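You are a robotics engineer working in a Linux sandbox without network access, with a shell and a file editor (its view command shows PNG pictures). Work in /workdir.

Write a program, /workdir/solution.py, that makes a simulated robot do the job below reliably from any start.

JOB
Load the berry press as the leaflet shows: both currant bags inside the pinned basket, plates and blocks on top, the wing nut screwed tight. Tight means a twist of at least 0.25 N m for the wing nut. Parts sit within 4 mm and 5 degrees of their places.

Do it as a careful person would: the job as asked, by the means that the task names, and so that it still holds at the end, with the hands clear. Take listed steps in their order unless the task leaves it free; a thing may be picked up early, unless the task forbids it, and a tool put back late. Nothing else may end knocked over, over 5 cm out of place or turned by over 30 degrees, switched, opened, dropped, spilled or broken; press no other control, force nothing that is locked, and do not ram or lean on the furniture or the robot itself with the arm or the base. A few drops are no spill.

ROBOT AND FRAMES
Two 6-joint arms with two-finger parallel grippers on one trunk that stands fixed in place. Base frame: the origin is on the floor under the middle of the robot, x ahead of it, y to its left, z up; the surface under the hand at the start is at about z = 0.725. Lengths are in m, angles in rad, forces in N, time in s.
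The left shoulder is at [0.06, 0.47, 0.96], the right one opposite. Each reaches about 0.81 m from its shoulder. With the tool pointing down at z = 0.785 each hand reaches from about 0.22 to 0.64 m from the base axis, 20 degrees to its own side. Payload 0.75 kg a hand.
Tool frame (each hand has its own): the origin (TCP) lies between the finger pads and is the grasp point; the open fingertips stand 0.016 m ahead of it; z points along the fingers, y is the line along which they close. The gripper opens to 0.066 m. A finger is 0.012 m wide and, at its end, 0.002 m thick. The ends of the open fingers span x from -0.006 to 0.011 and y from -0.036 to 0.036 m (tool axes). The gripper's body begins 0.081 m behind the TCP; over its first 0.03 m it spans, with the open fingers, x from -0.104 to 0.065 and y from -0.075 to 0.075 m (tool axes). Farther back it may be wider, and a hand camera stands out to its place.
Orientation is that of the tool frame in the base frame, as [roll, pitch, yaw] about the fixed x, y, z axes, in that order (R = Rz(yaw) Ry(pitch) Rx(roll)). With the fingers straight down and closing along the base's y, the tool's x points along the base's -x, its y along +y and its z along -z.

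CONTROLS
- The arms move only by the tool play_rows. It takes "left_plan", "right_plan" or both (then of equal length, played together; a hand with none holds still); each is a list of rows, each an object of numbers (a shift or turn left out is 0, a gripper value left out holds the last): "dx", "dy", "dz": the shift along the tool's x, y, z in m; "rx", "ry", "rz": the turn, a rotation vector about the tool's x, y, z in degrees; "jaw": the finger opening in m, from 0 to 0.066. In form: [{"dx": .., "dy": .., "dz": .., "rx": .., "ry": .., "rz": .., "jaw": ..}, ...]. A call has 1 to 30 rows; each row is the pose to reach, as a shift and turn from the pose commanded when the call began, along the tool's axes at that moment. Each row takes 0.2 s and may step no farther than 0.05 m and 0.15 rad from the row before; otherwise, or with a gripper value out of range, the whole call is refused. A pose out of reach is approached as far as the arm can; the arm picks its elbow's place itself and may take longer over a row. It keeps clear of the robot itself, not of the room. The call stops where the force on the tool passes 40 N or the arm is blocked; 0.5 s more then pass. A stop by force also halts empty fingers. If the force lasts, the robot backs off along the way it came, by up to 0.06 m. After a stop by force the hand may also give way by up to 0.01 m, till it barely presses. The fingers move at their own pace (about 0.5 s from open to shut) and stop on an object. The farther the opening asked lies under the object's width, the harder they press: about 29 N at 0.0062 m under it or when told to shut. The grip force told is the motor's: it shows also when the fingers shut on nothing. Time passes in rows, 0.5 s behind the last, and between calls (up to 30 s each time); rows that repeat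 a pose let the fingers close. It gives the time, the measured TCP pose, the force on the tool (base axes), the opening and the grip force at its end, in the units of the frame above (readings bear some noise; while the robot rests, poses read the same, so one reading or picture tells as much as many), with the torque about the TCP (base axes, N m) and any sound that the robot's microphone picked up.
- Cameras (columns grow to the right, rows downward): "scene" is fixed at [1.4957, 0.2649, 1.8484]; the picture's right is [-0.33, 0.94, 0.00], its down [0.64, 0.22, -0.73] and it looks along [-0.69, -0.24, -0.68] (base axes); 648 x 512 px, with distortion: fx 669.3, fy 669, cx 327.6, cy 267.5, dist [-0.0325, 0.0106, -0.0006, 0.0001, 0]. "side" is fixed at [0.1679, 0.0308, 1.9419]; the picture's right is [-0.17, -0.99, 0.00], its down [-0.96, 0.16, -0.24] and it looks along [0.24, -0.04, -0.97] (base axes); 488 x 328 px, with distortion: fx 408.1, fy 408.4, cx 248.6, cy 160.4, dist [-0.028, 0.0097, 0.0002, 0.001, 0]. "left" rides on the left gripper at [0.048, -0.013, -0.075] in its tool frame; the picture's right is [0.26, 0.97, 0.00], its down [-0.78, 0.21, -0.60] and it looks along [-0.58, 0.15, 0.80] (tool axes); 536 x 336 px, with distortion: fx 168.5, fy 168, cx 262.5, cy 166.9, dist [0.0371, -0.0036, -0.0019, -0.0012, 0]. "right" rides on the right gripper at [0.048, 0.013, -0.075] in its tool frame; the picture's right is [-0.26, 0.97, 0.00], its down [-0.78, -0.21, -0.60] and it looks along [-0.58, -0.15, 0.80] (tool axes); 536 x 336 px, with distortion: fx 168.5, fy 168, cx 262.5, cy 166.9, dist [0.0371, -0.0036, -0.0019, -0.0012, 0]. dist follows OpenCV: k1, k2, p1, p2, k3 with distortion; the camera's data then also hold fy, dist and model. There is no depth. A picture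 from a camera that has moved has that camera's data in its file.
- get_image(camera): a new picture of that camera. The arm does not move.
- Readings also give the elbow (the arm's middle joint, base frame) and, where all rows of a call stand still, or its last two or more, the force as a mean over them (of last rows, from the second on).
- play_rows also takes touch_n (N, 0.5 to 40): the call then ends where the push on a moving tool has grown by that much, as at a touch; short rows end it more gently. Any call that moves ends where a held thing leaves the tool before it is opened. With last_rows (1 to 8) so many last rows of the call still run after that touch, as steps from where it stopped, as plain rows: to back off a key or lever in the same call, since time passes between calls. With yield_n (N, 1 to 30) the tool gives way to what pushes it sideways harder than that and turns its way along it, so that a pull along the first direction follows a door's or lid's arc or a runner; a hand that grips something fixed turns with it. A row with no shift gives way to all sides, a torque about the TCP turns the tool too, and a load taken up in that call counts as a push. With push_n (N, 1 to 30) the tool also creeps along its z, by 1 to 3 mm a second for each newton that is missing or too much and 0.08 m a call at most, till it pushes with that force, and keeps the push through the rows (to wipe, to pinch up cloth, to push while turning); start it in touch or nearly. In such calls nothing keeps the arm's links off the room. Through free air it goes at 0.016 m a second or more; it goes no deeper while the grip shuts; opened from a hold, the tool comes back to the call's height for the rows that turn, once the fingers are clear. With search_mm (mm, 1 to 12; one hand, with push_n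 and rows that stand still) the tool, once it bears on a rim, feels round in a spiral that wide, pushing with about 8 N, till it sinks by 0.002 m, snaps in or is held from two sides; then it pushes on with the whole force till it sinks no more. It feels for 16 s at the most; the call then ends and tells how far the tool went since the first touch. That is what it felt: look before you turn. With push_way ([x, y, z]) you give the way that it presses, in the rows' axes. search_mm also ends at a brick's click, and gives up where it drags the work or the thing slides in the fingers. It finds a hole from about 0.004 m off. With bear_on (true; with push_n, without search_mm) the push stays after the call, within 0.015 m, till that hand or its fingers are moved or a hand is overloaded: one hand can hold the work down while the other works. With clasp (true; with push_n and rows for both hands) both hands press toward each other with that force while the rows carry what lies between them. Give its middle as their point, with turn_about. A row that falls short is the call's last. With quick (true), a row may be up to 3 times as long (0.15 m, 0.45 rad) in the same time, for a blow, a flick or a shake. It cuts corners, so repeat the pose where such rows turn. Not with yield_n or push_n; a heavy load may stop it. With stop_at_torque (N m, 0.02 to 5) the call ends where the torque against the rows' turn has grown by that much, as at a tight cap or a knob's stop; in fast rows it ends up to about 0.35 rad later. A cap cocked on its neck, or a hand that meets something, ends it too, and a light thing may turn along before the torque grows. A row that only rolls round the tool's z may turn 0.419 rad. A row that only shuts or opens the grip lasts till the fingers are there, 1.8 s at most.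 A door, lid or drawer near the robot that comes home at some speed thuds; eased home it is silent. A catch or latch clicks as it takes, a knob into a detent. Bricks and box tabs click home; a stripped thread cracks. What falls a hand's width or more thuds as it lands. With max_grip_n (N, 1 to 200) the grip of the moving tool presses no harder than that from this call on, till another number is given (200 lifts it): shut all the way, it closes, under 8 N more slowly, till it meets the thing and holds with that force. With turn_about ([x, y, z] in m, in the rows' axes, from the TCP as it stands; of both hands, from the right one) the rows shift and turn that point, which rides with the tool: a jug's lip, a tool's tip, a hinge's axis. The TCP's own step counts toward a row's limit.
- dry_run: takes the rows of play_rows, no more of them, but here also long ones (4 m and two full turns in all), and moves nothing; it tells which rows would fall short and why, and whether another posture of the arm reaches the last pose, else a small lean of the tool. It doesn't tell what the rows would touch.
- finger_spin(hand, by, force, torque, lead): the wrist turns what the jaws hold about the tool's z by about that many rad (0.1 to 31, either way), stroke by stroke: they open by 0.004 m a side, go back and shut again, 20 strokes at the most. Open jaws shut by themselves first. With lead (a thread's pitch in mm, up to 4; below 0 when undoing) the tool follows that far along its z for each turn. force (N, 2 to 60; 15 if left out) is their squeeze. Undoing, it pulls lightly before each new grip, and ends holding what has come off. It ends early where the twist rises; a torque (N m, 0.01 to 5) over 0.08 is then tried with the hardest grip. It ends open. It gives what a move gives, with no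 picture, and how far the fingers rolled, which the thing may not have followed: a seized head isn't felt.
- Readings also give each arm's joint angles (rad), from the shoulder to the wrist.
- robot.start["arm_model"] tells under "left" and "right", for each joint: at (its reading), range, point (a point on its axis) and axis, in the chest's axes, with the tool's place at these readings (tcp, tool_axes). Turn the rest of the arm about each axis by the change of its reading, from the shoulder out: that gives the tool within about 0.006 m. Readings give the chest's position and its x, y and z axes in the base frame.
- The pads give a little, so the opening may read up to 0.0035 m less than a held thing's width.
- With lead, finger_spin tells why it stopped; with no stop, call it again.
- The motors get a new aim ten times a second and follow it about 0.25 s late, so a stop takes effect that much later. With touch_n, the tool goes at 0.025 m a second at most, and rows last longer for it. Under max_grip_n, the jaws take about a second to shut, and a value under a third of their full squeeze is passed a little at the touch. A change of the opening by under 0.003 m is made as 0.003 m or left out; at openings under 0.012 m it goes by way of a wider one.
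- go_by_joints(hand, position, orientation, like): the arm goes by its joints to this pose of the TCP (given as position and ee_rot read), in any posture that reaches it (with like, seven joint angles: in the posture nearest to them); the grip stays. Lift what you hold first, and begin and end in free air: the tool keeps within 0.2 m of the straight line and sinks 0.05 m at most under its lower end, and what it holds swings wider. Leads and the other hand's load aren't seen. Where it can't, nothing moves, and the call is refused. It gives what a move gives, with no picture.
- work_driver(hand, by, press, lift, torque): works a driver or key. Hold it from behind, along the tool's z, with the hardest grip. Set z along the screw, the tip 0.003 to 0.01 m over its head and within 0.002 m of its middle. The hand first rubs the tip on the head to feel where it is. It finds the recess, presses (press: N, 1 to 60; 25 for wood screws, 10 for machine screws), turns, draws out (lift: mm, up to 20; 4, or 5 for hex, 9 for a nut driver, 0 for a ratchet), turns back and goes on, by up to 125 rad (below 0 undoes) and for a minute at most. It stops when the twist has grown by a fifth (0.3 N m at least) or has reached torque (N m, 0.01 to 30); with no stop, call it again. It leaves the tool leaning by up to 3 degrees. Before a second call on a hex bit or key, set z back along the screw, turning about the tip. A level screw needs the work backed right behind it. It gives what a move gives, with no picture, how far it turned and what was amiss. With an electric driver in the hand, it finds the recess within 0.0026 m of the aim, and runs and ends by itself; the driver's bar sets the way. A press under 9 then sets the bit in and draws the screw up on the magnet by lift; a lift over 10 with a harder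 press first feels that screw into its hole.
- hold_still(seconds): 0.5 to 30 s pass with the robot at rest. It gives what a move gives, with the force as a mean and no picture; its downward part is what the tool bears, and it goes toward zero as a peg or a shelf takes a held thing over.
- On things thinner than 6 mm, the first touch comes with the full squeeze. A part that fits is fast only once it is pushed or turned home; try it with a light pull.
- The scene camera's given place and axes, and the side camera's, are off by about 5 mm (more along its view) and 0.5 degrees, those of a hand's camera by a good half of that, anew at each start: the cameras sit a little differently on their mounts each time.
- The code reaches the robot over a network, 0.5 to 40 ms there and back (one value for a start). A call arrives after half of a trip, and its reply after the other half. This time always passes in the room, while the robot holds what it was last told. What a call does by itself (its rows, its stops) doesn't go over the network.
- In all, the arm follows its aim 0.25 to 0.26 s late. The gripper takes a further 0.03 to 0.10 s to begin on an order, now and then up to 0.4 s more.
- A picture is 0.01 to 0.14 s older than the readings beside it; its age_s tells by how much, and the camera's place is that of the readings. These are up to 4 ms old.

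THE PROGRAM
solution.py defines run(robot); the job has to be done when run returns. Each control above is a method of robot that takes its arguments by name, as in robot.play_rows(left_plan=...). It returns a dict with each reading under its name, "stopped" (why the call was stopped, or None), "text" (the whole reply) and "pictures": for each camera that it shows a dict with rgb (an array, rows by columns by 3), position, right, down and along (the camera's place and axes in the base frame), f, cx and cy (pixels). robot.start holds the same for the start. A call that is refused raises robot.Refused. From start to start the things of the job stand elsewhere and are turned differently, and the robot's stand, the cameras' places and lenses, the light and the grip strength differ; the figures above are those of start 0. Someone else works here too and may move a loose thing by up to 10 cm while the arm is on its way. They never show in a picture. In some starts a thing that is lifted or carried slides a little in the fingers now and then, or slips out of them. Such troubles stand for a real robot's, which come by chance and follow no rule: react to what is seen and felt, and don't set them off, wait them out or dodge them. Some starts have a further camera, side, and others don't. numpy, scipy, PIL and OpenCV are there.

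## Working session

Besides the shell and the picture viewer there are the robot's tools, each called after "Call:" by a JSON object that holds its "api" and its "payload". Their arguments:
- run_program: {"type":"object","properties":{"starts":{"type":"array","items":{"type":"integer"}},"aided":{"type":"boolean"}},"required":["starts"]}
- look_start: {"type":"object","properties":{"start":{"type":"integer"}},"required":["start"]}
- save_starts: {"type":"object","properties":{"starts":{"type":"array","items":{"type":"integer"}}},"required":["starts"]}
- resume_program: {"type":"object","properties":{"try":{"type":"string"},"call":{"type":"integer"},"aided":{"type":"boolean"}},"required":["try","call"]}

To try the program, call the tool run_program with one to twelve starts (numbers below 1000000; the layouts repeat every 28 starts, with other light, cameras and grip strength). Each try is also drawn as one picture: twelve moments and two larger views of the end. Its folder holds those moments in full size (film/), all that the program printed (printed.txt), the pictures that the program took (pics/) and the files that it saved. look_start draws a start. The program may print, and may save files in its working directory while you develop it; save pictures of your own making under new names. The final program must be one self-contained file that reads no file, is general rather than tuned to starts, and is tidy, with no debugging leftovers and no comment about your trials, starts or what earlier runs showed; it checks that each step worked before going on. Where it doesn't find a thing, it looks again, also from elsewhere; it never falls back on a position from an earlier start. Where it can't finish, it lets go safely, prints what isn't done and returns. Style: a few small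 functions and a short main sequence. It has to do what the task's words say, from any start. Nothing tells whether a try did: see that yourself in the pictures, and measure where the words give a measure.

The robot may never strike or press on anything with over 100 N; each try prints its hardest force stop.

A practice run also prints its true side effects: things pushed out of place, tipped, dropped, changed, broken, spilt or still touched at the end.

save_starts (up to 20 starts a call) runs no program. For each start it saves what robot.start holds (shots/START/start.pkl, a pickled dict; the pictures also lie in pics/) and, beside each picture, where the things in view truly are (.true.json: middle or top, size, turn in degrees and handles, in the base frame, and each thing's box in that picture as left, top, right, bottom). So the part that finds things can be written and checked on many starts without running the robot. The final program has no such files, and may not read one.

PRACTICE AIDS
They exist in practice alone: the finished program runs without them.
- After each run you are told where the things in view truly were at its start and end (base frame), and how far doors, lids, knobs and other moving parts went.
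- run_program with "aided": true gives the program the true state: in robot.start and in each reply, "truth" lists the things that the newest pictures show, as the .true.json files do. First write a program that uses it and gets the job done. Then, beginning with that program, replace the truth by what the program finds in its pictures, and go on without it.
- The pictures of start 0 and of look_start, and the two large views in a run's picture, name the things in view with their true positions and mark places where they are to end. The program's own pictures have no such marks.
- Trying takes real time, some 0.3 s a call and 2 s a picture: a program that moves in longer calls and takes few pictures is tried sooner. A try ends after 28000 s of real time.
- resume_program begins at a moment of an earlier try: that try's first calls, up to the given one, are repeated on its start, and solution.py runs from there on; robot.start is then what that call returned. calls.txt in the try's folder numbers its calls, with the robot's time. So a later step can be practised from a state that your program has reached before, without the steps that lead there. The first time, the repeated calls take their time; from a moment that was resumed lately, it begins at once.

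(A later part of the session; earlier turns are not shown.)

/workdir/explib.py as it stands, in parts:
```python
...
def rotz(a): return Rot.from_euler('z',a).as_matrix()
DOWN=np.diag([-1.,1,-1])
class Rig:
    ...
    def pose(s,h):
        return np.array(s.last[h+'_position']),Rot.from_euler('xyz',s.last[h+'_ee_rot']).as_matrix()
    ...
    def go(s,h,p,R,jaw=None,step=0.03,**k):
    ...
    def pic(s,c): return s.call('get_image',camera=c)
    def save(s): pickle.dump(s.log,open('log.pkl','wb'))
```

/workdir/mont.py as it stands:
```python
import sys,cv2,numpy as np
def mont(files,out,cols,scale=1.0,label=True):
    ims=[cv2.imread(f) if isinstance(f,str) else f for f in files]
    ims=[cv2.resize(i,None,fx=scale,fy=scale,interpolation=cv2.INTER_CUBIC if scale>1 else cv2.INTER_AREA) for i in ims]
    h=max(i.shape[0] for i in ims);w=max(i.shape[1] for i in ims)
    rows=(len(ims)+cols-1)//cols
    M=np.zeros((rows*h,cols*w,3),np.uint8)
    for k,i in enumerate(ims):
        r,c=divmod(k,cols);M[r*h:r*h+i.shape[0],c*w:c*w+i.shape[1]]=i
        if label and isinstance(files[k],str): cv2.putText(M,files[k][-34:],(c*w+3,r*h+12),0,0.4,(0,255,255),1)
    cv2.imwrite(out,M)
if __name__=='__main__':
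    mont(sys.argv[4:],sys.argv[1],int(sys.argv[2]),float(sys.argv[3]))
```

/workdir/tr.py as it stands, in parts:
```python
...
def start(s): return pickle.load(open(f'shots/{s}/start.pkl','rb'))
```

View /workdir/v/a.png

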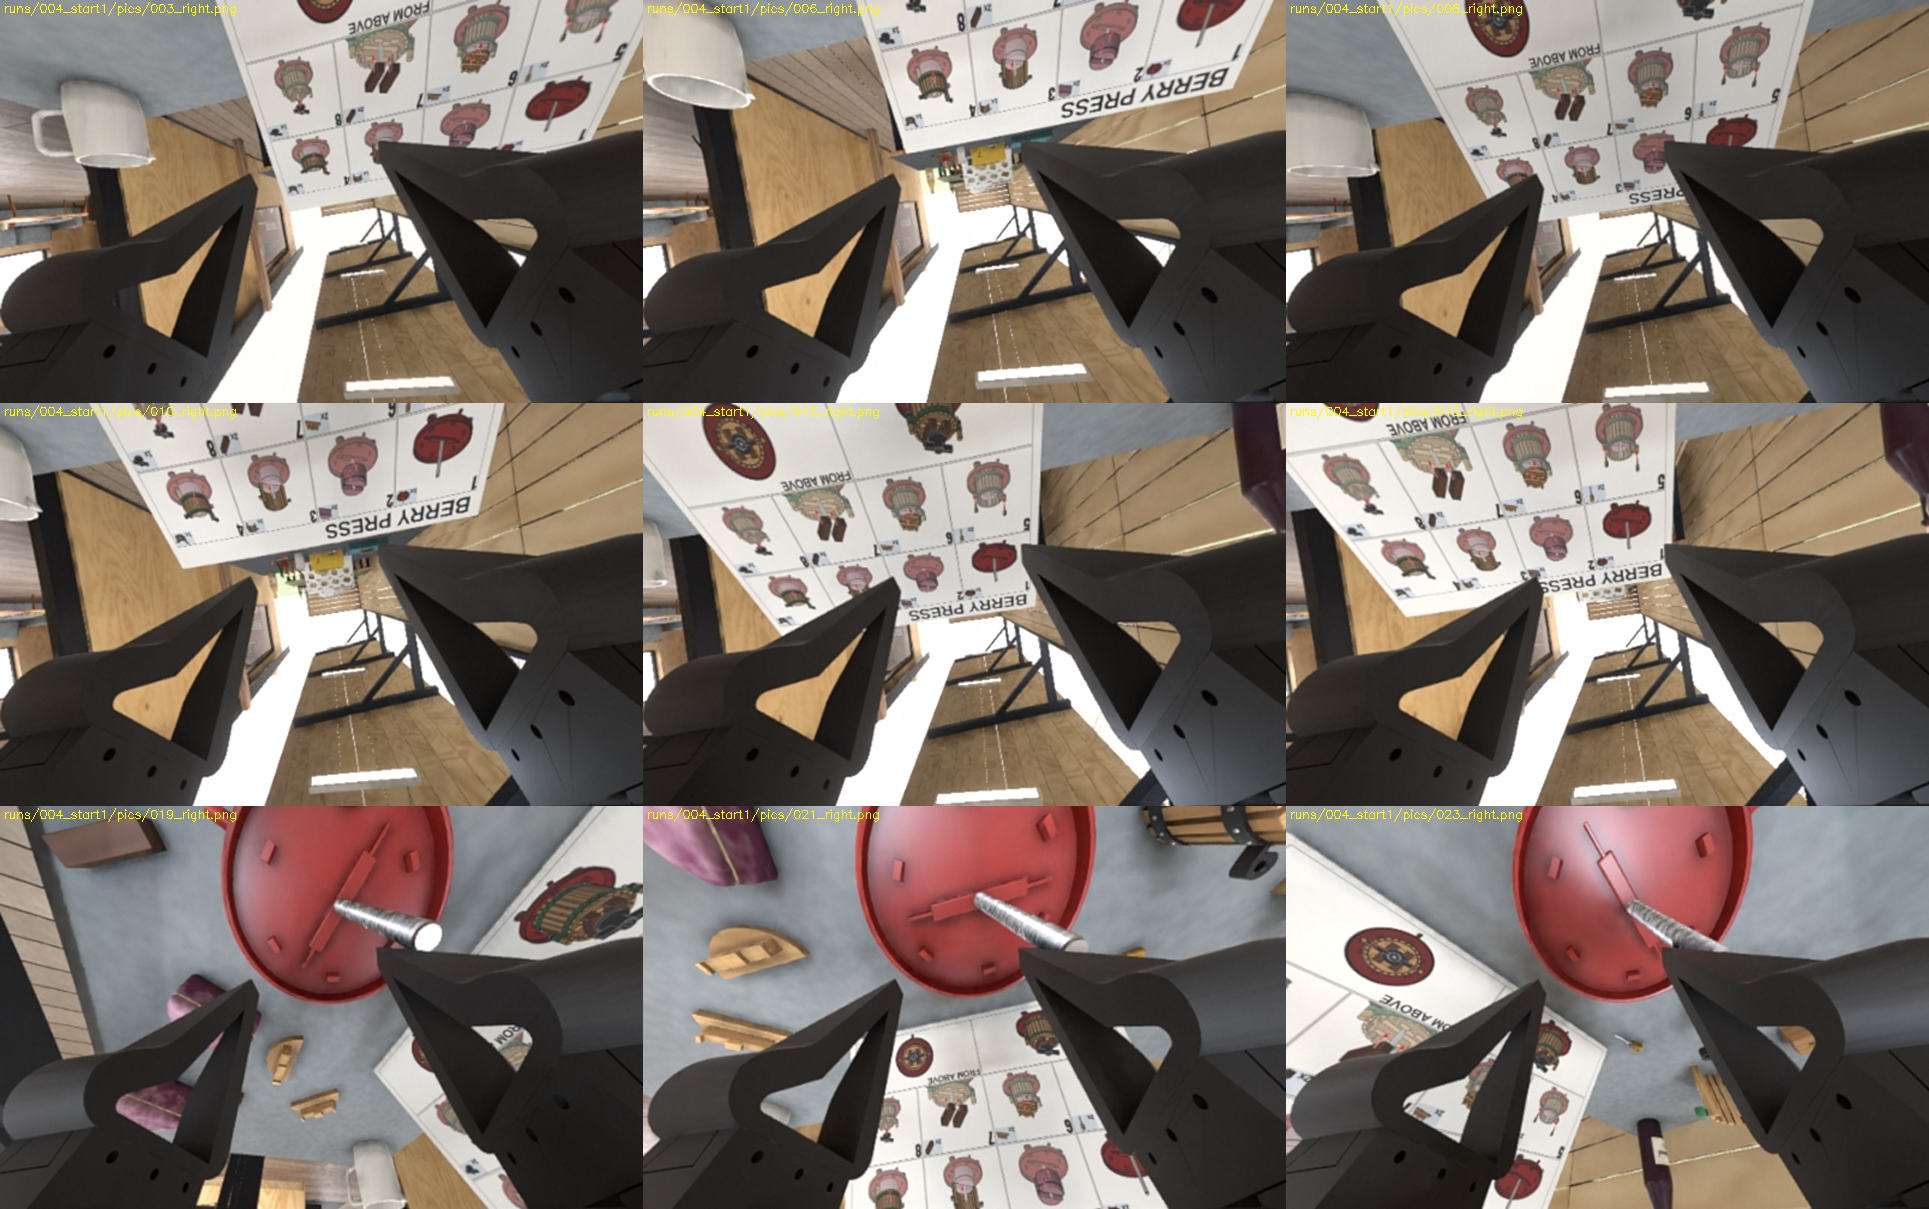

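```bash
cd /workdir; cat >> explib.py <<'E'
class Kin:
    def __init__(s,start,h):
        m=start['arm_model'][h]; k=[0,1,3,4,5,6]
        C=np.array(start['chest axes']).T; c=np.array(start['chest position'])
        s.q0=np.array(m['at'])[k]; s.ax=np.array(m['axis'])[k]@C.T; s.ax/=np.linalg.norm(s.ax,axis=1)[:,None]
        s.pt=np.array(m['point'])[k]@C.T+c; s.rng=np.array(m['range'])[k]
        s.p=C@m['tcp']+c; s.R=Rot.from_matrix(C@np.array(m['tool_axes']).T).as_matrix()
    def fk(s,q):
        R=np.eye(3);t=np.zeros(3);A=[];P=[]
        for a,p,d in zip(s.ax,s.pt,q-s.q0):
            A.append(R@a);P.append(R@p+t)
            r=Rot.from_rotvec(a*d).as_matrix(); t=t+R@(p-r@p); R=R@r
        p=R@s.p+t; A=np.array(A);P=np.array(P)
        return p,R@s.R,np.vstack([np.cross(A,p-P).T,A.T]),P
    def ik(s,p,R,q):
        q=np.array(q,float)
        for i in range(40):
            a,B,J,_=s.fk(q); e=np.r_[p-a,Rot.from_matrix(R@B.T).as_rotvec()]
            if np.abs(e).max()<1e-4: return q
            d=np.linalg.solve(J.T@J+1e-5*np.eye(6),J.T@e); q+=d*min(1,0.4/np.abs(d).max())
        return None
    def path(s,q,p0,R0,p,R):
        w=Rot.from_matrix(R0.T@R).as_rotvec(); n=int(max(np.linalg.norm(p-p0)/0.05,np.linalg.norm(w)/0.2))+1
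        for i in range(1,n+1):
            q=s.ik(p0+(p-p0)*i/n,R0@Rot.from_rotvec(w*i/n).as_matrix(),q)
            if q is None or (q<s.rng[:,0]+0.08).any() or (q>s.rng[:,1]-0.08).any() or q[2]<0.45 or q[4]<0.25: return None
        return q
def joints(g,h): return np.array(g.last[h+'_joint angles'])[[0,1,3,4,5,6]]
E
cat explib.py > solution.py; cat >> solution.py <<'E'
def hullpts():
    P=[[x,y,0.016] for x in(-.006,.011) for y in(-.036,.036)]+[[x,y,-0.04] for x in(-.02,.02) for y in(-.07,.07)]
    P+=[[x,y,z] for x in np.linspace(-.104,.065,6) for y in np.linspace(-.075,.075,6) for z in(-.081,-.14)]
    return np.array(P)
def run(robot):
    g=Rig(robot); T=robot.start['truth']; H=hullpts(); rng=np.random.default_rng(0)
    K={h:Kin(robot.start,h) for h in('left','right')}
    def clear(p,R):
        W=H@R.T+p
        if W[:,2].min()<0.745: return False
        if ((W[:,0]<0.23)&(W[:,2]<0.95)).any(): return False
        for t in T:
            l=(W-t['centre'])@rotz(np.radians(t['yaw'])); sz=np.array(t['size'])
            if t['name']=='locking pin': continue
            if t['name']=='berry press':
                r=np.linalg.norm(l[:,:2],axis=1)
                if ((r<0.05)&(W[:,2]<0.92)).any() or ((r<0.13)&(W[:,2]<0.8)).any(): return False
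            elif ((np.abs(l[:,:2])<sz[:2]/2+0.02).all(1)&(W[:,2]<t['foot_top_z'][1]+0.02)).any(): return False
        return True
    park={'left':[0.33,0.42,1.03],'right':[0.33,-0.42,1.03]}
    for h in park: g.go(h,park[h],DOWN)
    for h in ('left','right'):
      for t in T:
        c=np.array(t['centre'])
        if t['name'] in('leaflet',) or ((c[1]>0)!=(h=='left') and t['name']!='berry press'): continue
        n=0
        for trial in range(300):
            yaw=rng.uniform(-2.2,2.2); tilt=rng.choice([0,0.4,0.8,1.0]); az=rng.uniform(-np.pi,np.pi)
            R=Rot.from_rotvec(tilt*np.array([np.cos(az),np.sin(az),0])).as_matrix()@rotz(yaw)@DOWN
            d={'berry press':0.23}.get(t['name'],0.18 if 'half' in t['name'] else 0.125)
            p=c-R@(np.array([0.048,0,-0.075])+d*np.array([-0.08,0,1]))
            if not clear(p,R): continue
            p0,R0=g.cmd[h]; a=np.r_[p0[:2],1.0]; b=np.r_[p[:2],1.0]; q=joints(g,h); ok=True
            for s in((p0,R0,a,R0),(a,R0,b,R),(b,R,p,R)):
                q=K[h].path(q,*s)
                if q is None or not all(clear(s[0]+(s[2]-s[0])*u,s[1]@Rot.from_rotvec(u*Rot.from_matrix(s[1].T@s[3]).as_rotvec()).as_matrix()) for u in np.linspace(0,1,7)): ok=False;break
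            if not ok: continue
            g.go(h,a,R0,step=.045);g.go(h,b,R,step=.045);o=g.go(h,p,R,step=.045); g.pic(h)['target']=t
            print(h,t['name'],np.round((g.pose(h)[0]-p)*1000,1))
            n+=1
            if n==(9 if t['name'] in('berry press','wing nut') or 'half' in t['name'] else 5): break
      p0,R0=g.cmd[h]; g.go(h,np.r_[p0[:2],1.0],R0); g.go(h,park[h],DOWN)
    g.save()
E
```

```text
(no output)
```

Call:
{"api": "run_program", "payload": {"starts": [1,5], "aided": true}}

```text
start 1: the program ran to its end; ended at 228 s after 178 calls; force stops 1, the hardest at 40 N; side effects: none; picture: runs/005_start1/film.png
truly, at the start (base frame, m): berry press middle [0.434, -0.083, 0.812], turned -102.0 degrees; black-banded basket half middle [0.402, 0.119, 0.775], turned 165.0 degrees; green-banded basket half middle [0.503, 0.314, 0.775], turned -22.0 degrees; currant bag middle [0.277, -0.477, 0.761], turned 150.0 degrees; pressing plate middle [0.456, -0.339, 0.742], turned 92.0 degrees; pressing block middle [0.39, -0.502, 0.737], turned -21.0 degrees; locking pin middle [0.217, 0.237, 0.733], turned 141.0 degrees; currant bag middle [0.35, -0.26, 0.761], turned 159.0 degrees; pressing plate middle [0.57, -0.454, 0.742], turned -134.0 degrees; pressing block middle [0.242, -0.112, 0.737], turned 122.0 degrees; locking pin middle [0.593, 0.104, 0.733], turned -169.0 degrees; wing nut middle [0.283, 0.39, 0.745], turned 126.0 degrees; pin holder middle [0.34, 0.285, 0.742], turned 0.0 degrees; leaflet middle [0.731, -0.114, 0.858], turned -90.0 degrees
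truly, at the end (base frame, m): berry press middle [0.434, -0.083, 0.812], turned -102.0 degrees; black-banded basket half middle [0.402, 0.119, 0.775], turned 165.0 degrees; green-banded basket half middle [0.457, 0.389, 0.775], turned -8.0 degrees; currant bag middle [0.277, -0.477, 0.761], turned 150.0 degrees; pressing plate middle [0.456, -0.339, 0.742], turned 92.0 degrees; pressing block middle [0.39, -0.502, 0.737], turned -21.0 degrees; locking pin middle [0.217, 0.237, 0.733], turned 141.0 degrees; currant bag middle [0.35, -0.26, 0.761], turned 159.0 degrees; pressing plate middle [0.57, -0.454, 0.742], turned -134.0 degrees; pressing block middle [0.242, -0.112, 0.737], turned 122.0 degrees; locking pin middle [0.593, 0.104, 0.733], turned -169.0 degrees; wing nut middle [0.283, 0.39, 0.745], turned 126.0 degrees; pin holder middle [0.34, 0.285, 0.742], turned 0.0 degrees
left berry press [ 2.5 -0.9 12.7]
left berry press [ 1.4  0.4 13.1]
left berry press [ 1.5 -1.8 12. ]
left berry press [ 2.1 -1.7  9.3]
left berry press [ 0.6 -1.9  9.8]
left berry press [2.6 0.4 5.2]
left berry press [ 2.8 -2.3 10.9]
left berry press [ 1.1  0.6 10.8]
left berry press [ 3.7 -1.  11.4]
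left black-banded basket half [ 1.6 -3.6 10.7]
left black-banded basket half [ 2.9 -2.4 11.4]
left black-banded basket half [ 1.5 -1.5 10.1]
left black-banded basket half [ 0.6 -1.  11.6]
left black-banded basket half [ 2.2 -0.2 11.6]
left black-banded basket half [ 2.6 -2.  10.2]
left black-banded basket half [0.3 1.2 6.9]
left black-banded basket half [ 0.3 -2.  11.7]
left black-banded basket half [ 1.  -2.1 12.2]
left green-banded basket half [ 2.5 -2.1 10. ]
left green-banded basket half [ 0.8 -1.1  5. ]
left green-banded basket half [ 1.3 -1.7 10.2]
left green-banded basket half [-0.7 -3.5  3.7]
left green-banded basket half [ 1.1 -1.2  8.2]
left green-banded basket half [ 1.2 -0.   9.6]
left green-banded basket half [ 1.2 -1.8  6.7]
left green-banded basket half [ 1.3 -2.3  6.4]
left green-banded basket half [0.6 0.7 7.3]
left wing nut [ 3.4 -4.5  6.1]
left wing nut [ 6.2 -3.4  9.7]
left wing nut [ 2.2 -5.9  4.4]
left wing nut [ 5.1 -5.2  9. ]
STOP stopped in row 5 (left hand): the force on the tool passed its limit at 40 N (the readings are from after the stop); the commanded pose is now the measured one
left pin holder [ 3.3 -5.3 46.3]
left pin holder [4.5 0.4 9.9]
left pin holder [ 4.4 -1.   9.6]
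right berry press [0.3 0.4 6.3]
right berry press [ 0.3  1.8 -6.1]
right berry press [1.6 1.6 7.6]
right berry press [1.5 0.5 4.8]
right berry press [4.9 0.7 6.5]
right berry press [  2.    0.8 -13.5]
right berry press [  1.7   0.3 -19.5]
right berry press [1.9 0.9 6.7]
right berry press [  0.6  -1.4 -20.8]

start 5: the program ran to its end; ended at 377 s after 286 calls; force stops 0; side effects: none; picture: runs/005_start5/film.png
truly, at the start (base frame, m): berry press middle [0.45, -0.1, 0.812], turned -90.0 degrees; black-banded basket half middle [0.48, 0.113, 0.775], turned 76.0 degrees; green-banded basket half middle [0.32, 0.13, 0.775], turned -45.0 degrees; currant bag middle [0.572, -0.316, 0.761], turned -89.0 degrees; pressing plate middle [0.27, -0.24, 0.742], turned -87.0 degrees; pressing block middle [0.282, -0.064, 0.737], turned 11.0 degrees; locking pin middle [0.35, 0.373, 0.733], turned 50.0 degrees; currant bag middle [0.441, -0.283, 0.761], turned 139.0 degrees; pressing plate middle [0.493, -0.44, 0.742], turned -3.0 degrees; pressing block middle [0.316, -0.447, 0.737], turned 55.0 degrees; locking pin middle [0.623, 0.38, 0.733], turned -71.0 degrees; wing nut middle [0.489, 0.28, 0.745], turned -79.0 degrees; pin holder middle [0.39, 0.285, 0.742], turned 0.0 degrees; leaflet middle [0.711, -0.019, 0.858], turned -83.0 degrees
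truly, at the end (base frame, m): berry press middle [0.45, -0.1, 0.812], turned -90.0 degrees; black-banded basket half middle [0.48, 0.113, 0.775], turned 76.0 degrees; green-banded basket half middle [0.32, 0.13, 0.775], turned -45.0 degrees; currant bag middle [0.572, -0.316, 0.761], turned -89.0 degrees; pressing plate middle [0.27, -0.24, 0.742], turned -87.0 degrees; pressing block middle [0.282, -0.064, 0.737], turned 11.0 degrees; locking pin middle [0.35, 0.373, 0.733], turned 50.0 degrees; currant bag middle [0.441, -0.283, 0.761], turned 139.0 degrees; pressing plate middle [0.493, -0.44, 0.742], turned -3.0 degrees; pressing block middle [0.316, -0.447, 0.737], turned 55.0 degrees; locking pin middle [0.623, 0.38, 0.733], turned -71.0 degrees; wing nut middle [0.489, 0.28, 0.745], turned -79.0 degrees; pin holder middle [0.39, 0.285, 0.742], turned 0.0 degrees
ress [-0.6 -1.7 12.1]
left berry press [ 1.7 -1.3 12.3]
left berry press [ 1.9 -0.2 11.2]
left berry press [ 0.7 -1.5 11.4]
left berry press [ 3.1 -0.5 11. ]
left berry press [ 0.9  0.2 11.2]
left berry press [-1.1 -1.1  4.1]
left black-banded basket half [-0.7 -1.7 10.4]
left black-banded basket half [ 0.2 -2.  10.6]
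left black-banded basket half [ 1.2 -2.3 10.2]
left black-banded basket half [ 1.7 -1.9  9.8]
left black-banded basket half [ 1.  -2.1 11.1]
left black-banded basket half [ 1.4 -0.3 10.7]
left black-banded basket half [ 2.3 -1.3 10.3]
left black-banded basket half [ 1.2 -2.6 11.2]
left black-banded basket half [ 2.5  0.1 11.2]
left green-banded basket half [ 2.7 -1.9 10.8]
left green-banded basket half [ 2.7 -1.2  9.3]
left green-banded basket half [ 2.4 -0.9 10. ]
left green-banded basket half [ 0.6 -2.8  9.8]
left green-banded basket half [ 1.  -2.5 10.4]
left green-banded basket half [ 0.8 -2.6 10. ]
left green-banded basket half [ 2.9 -1.5  9.1]
left green-banded basket half [ 2.  -1.4 11.2]
left green-banded basket half [ 1.2 -2.3 10.8]
left locking pin [ 2.9 -3.1  7.9]
left locking pin [ 2.7 -3.9  8.1]
left locking pin [ 3.3 -2.5  7.4]
left locking pin [ 2.6 -2.8  7.5]
left locking pin [-1.6 -3.5  5.5]
left locking pin [ 1.5 -2.2  6.3]
left locking pin [ 1.  -1.3  6.4]
left locking pin [ 1.5 -2.   7.6]
left locking pin [ 2.  -1.2  7.4]
left locking pin [ 0.5 -1.7  6. ]
left wing nut [ 1.5 -1.8  9.3]
left wing nut [-2.4 -1.5  5.5]
left wing nut [ 0.5 -0.7  7. ]
left wing nut [ 1.3 -1.9  7.8]
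left wing nut [ 1.8 -2.2  7.3]
left wing nut [ 2.1 -2.1  7.9]
left wing nut [ 3.1 -3.   7.8]
left wing nut [ 1.6 -1.   7.8]
left wing nut [ 3.2 -0.4  9.2]
left pin holder [ 3.2 -3.2  9.2]
left pin holder [ 1.9 -2.5  7.3]
left pin holder [ 1.9 -3.3  6.8]
left pin holder [ 2.4 -3.7  6.9]
left pin holder [ 3.8 -3.2  6.9]
right berry press [1.2 0.8 7.2]
right berry press [0.6 1.4 5.7]
right berry press [0.6 1.9 0.1]
right berry press [2.2 1.  8.2]
right berry press [1.5 0.2 7.3]
right berry press [ 2.   0.9 -6.4]
right berry press [2.6 1.3 8.6]
right berry press [2.1 0.9 2. ]
right berry press [ 0.9  1.7 -6.8]
right pressing plate [3.7 3.  6.6]
right pressing plate [4.  2.5 8.2]
right pressing plate [3.7 1.6 7.8]
right pressing plate [3.4 1.9 6.5]
right pressing plate [3.2 2.7 7.7]
right pressing block [4.2 2.6 6.1]
right pressing block [5.2 2.3 7.1]
right pressing block [4.6 2.3 6.6]
right pressing block [5.2 2.8 6.5]
right pressing block [6.1 1.9 6.7]
```

```bash
cd /workdir; cat > lg.py <<'E'
import pickle,numpy as np,cv2
from mont import mont
def load(run): return pickle.load(open(f'runs/{run}/log.pkl','rb'))
def views(run):
    out=[];last=None
    for n,k,o,cmd,t in load(run):
        if 'left_position' in o: last=o
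        if n=='get_image': out.append(dict(cam=k['camera'],pic=o['pictures'][k['camera']],target=o.get('target'),read=last,truth=o.get('truth'),run=run))
    return out
def bgr(v): return v['pic']['rgb'][...,::-1].copy()
E
python3 -c "
from lg import *
V=views('005_start1')+views('005_start5')
for nm,f in(('berry press','a'),('black-banded basket half','b'),('wing nut','c')):
    mont([bgr(v)[:220,90:450] for v in V if v['target']['name']==nm][:12],f'v/{f}.png',4,1.35)
"
```

```text
(no output)
```

View /workdir/v/a.png

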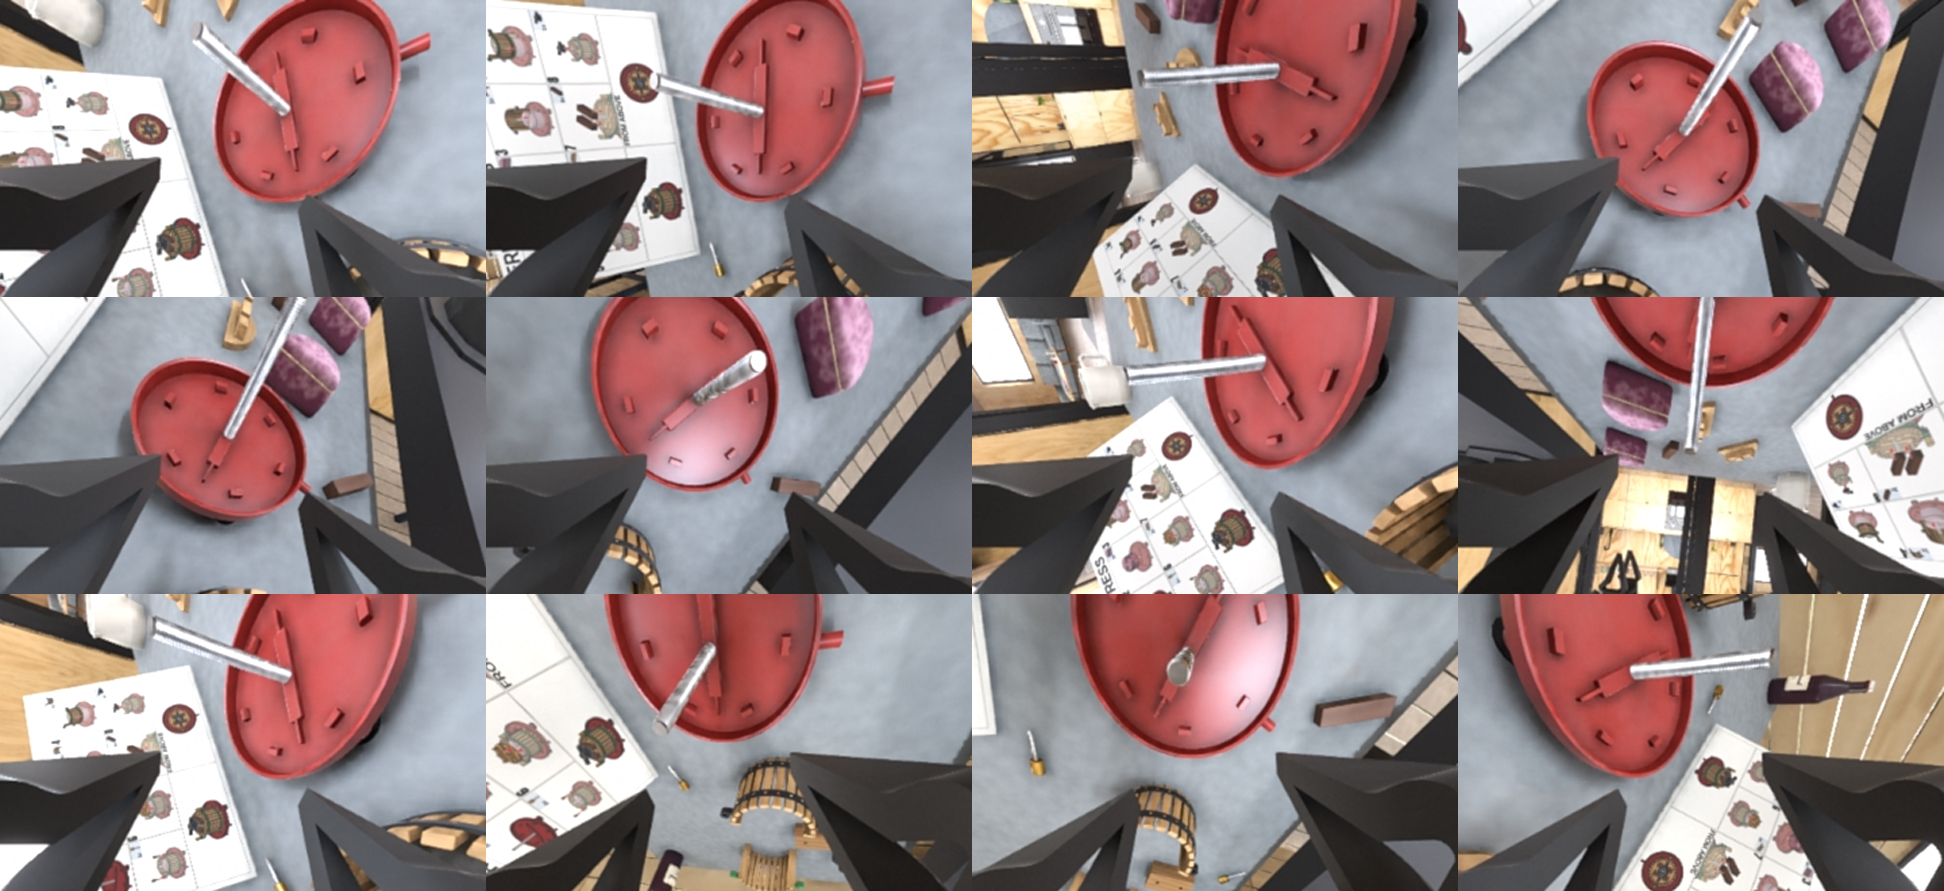

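View /workdir/v/b.png

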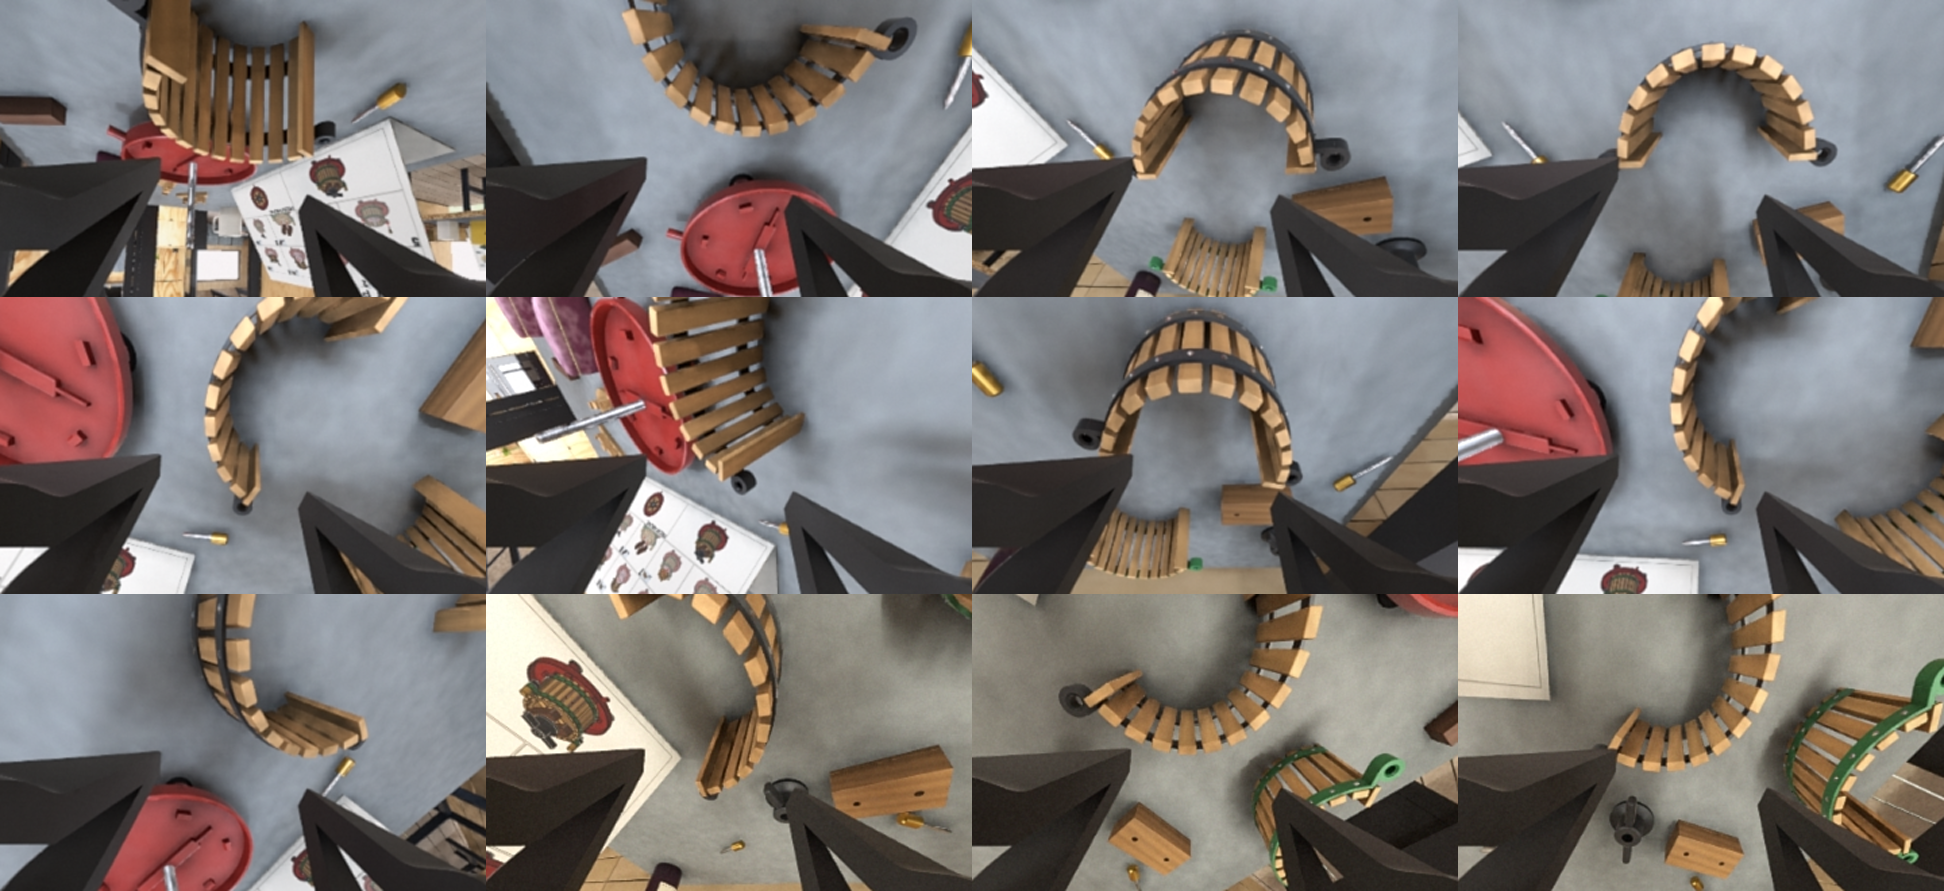

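View /workdir/v/c.png

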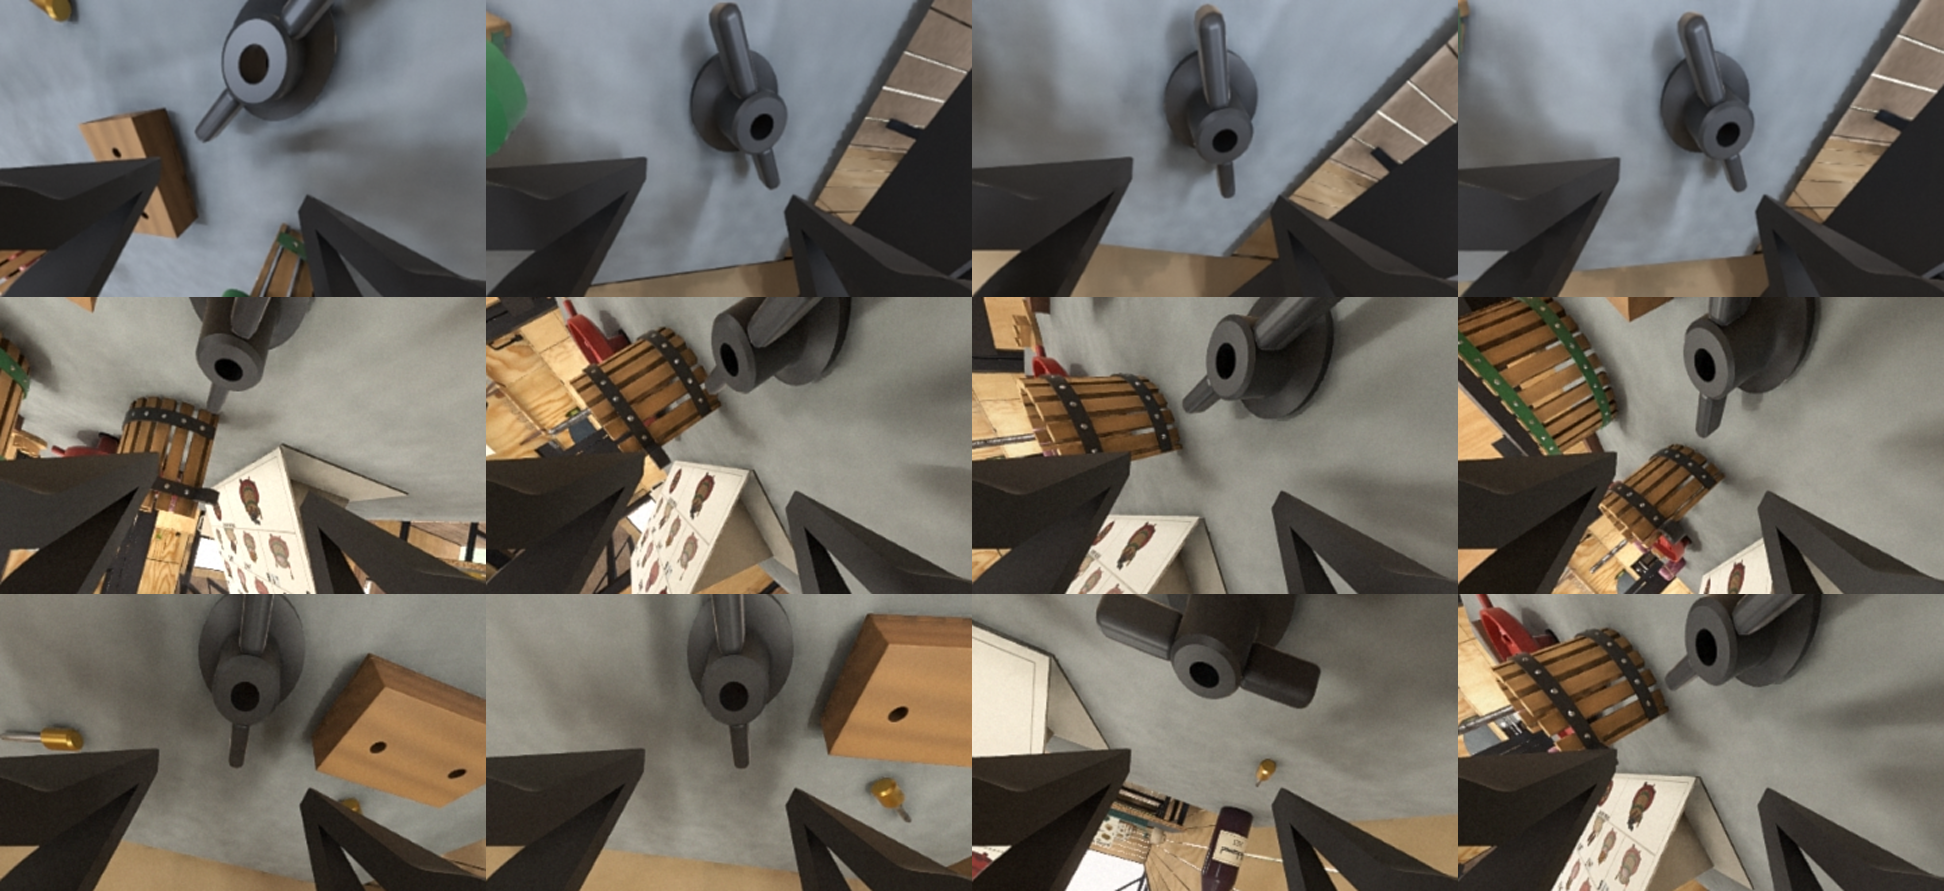

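```bash
cd /workdir; python3 -c "
from lg import *
V=views('005_start1')+views('005_start5')
mont([bgr(v)[:220,90:450] for v in V if v['target']['name']=='green-banded basket half'][3:15],f'v/a.png',4,1.35)
mont([bgr(v)[:180,130:400] for v in V if v['target']['name']=='locking pin'][::2]+[bgr(v)[:180,130:400] for v in V if v['target']['name']in('pressing plate','pressing block')][:7],f'v/b.png',4,1.8)
"
python3 - <<'E'
s=open('/workdir/solution.py').read()
s=s.replace("for h in ('left','right'):\n      for t in T:","for h in ('right',):\n      for t in T:").replace("if t['name'] in('leaflet',) or","if t['name'] in('leaflet','berry press') or")
s=s.replace("a=np.r_[p0[:2],1.0]; b=np.r_[p[:2],1.0]","a=np.r_[p0[:2],0.93]; b=np.r_[p[:2],0.93]").replace("else 0.125)","else 0.15 if 'bag' in t['name'] else 0.135)").replace("else 5): break","else 7): break").replace("            print(h,t['name'],np.round((g.pose(h)[0]-p)*1000,1))\n","")
s=s.replace("        n=0\n","        n=0; print(t['name'])\n")
open('/workdir/solution.py','w').write(s)
E
```

```text
(no output)
```

Call:
{"api": "run_program", "payload": {"starts": [9], "aided": true}}

```text
start 9: the program ran to its end; ended at 222 s after 172 calls; force stops 0; side effects: none; picture: runs/006_start9/film.png
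truly, at the start (base frame, m): berry press middle [0.53, -0.049, 0.812], turned -93.0 degrees; black-banded basket half middle [0.599, 0.196, 0.775], turned -72.0 degrees; green-banded basket half middle [0.428, 0.186, 0.775], turned -73.0 degrees; currant bag middle [0.621, -0.267, 0.761], turned -73.0 degrees; pressing plate middle [0.527, -0.445, 0.742], turned -94.0 degrees; pressing block middle [0.335, -0.004, 0.737], turned -86.0 degrees; locking pin middle [0.442, 0.442, 0.733], turned -49.0 degrees; currant bag middle [0.481, -0.262, 0.761], turned -56.0 degrees; pressing plate middle [0.338, -0.247, 0.742], turned 45.0 degrees; pressing block middle [0.328, -0.382, 0.737], turned -36.0 degrees; locking pin middle [0.333, 0.059, 0.733], turned -99.0 degrees; wing nut middle [0.63, 0.393, 0.745], turned -1.0 degrees; pin holder middle [0.44, 0.335, 0.742], turned 0.0 degrees
truly, at the end (base frame, m): berry press middle [0.53, -0.049, 0.812], turned -93.0 degrees; black-banded basket half middle [0.599, 0.196, 0.775], turned -72.0 degrees; green-banded basket half middle [0.428, 0.186, 0.775], turned -73.0 degrees; currant bag middle [0.621, -0.267, 0.761], turned -73.0 degrees; pressing plate middle [0.527, -0.445, 0.742], turned -94.0 degrees; pressing block middle [0.335, -0.004, 0.737], turned -86.0 degrees; locking pin middle [0.442, 0.442, 0.733], turned -49.0 degrees; currant bag middle [0.481, -0.262, 0.761], turned -56.0 degrees; pressing plate middle [0.338, -0.247, 0.742], turned 45.0 degrees; pressing block middle [0.328, -0.382, 0.737], turned -36.0 degrees; locking pin middle [0.333, 0.059, 0.733], turned -99.0 degrees; wing nut middle [0.63, 0.393, 0.745], turned -1.0 degrees; pin holder middle [0.44, 0.335, 0.742], turned 0.0 degrees
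currant bag
pressing plate
pressing block
currant bag
pressing plate
pressing block
```

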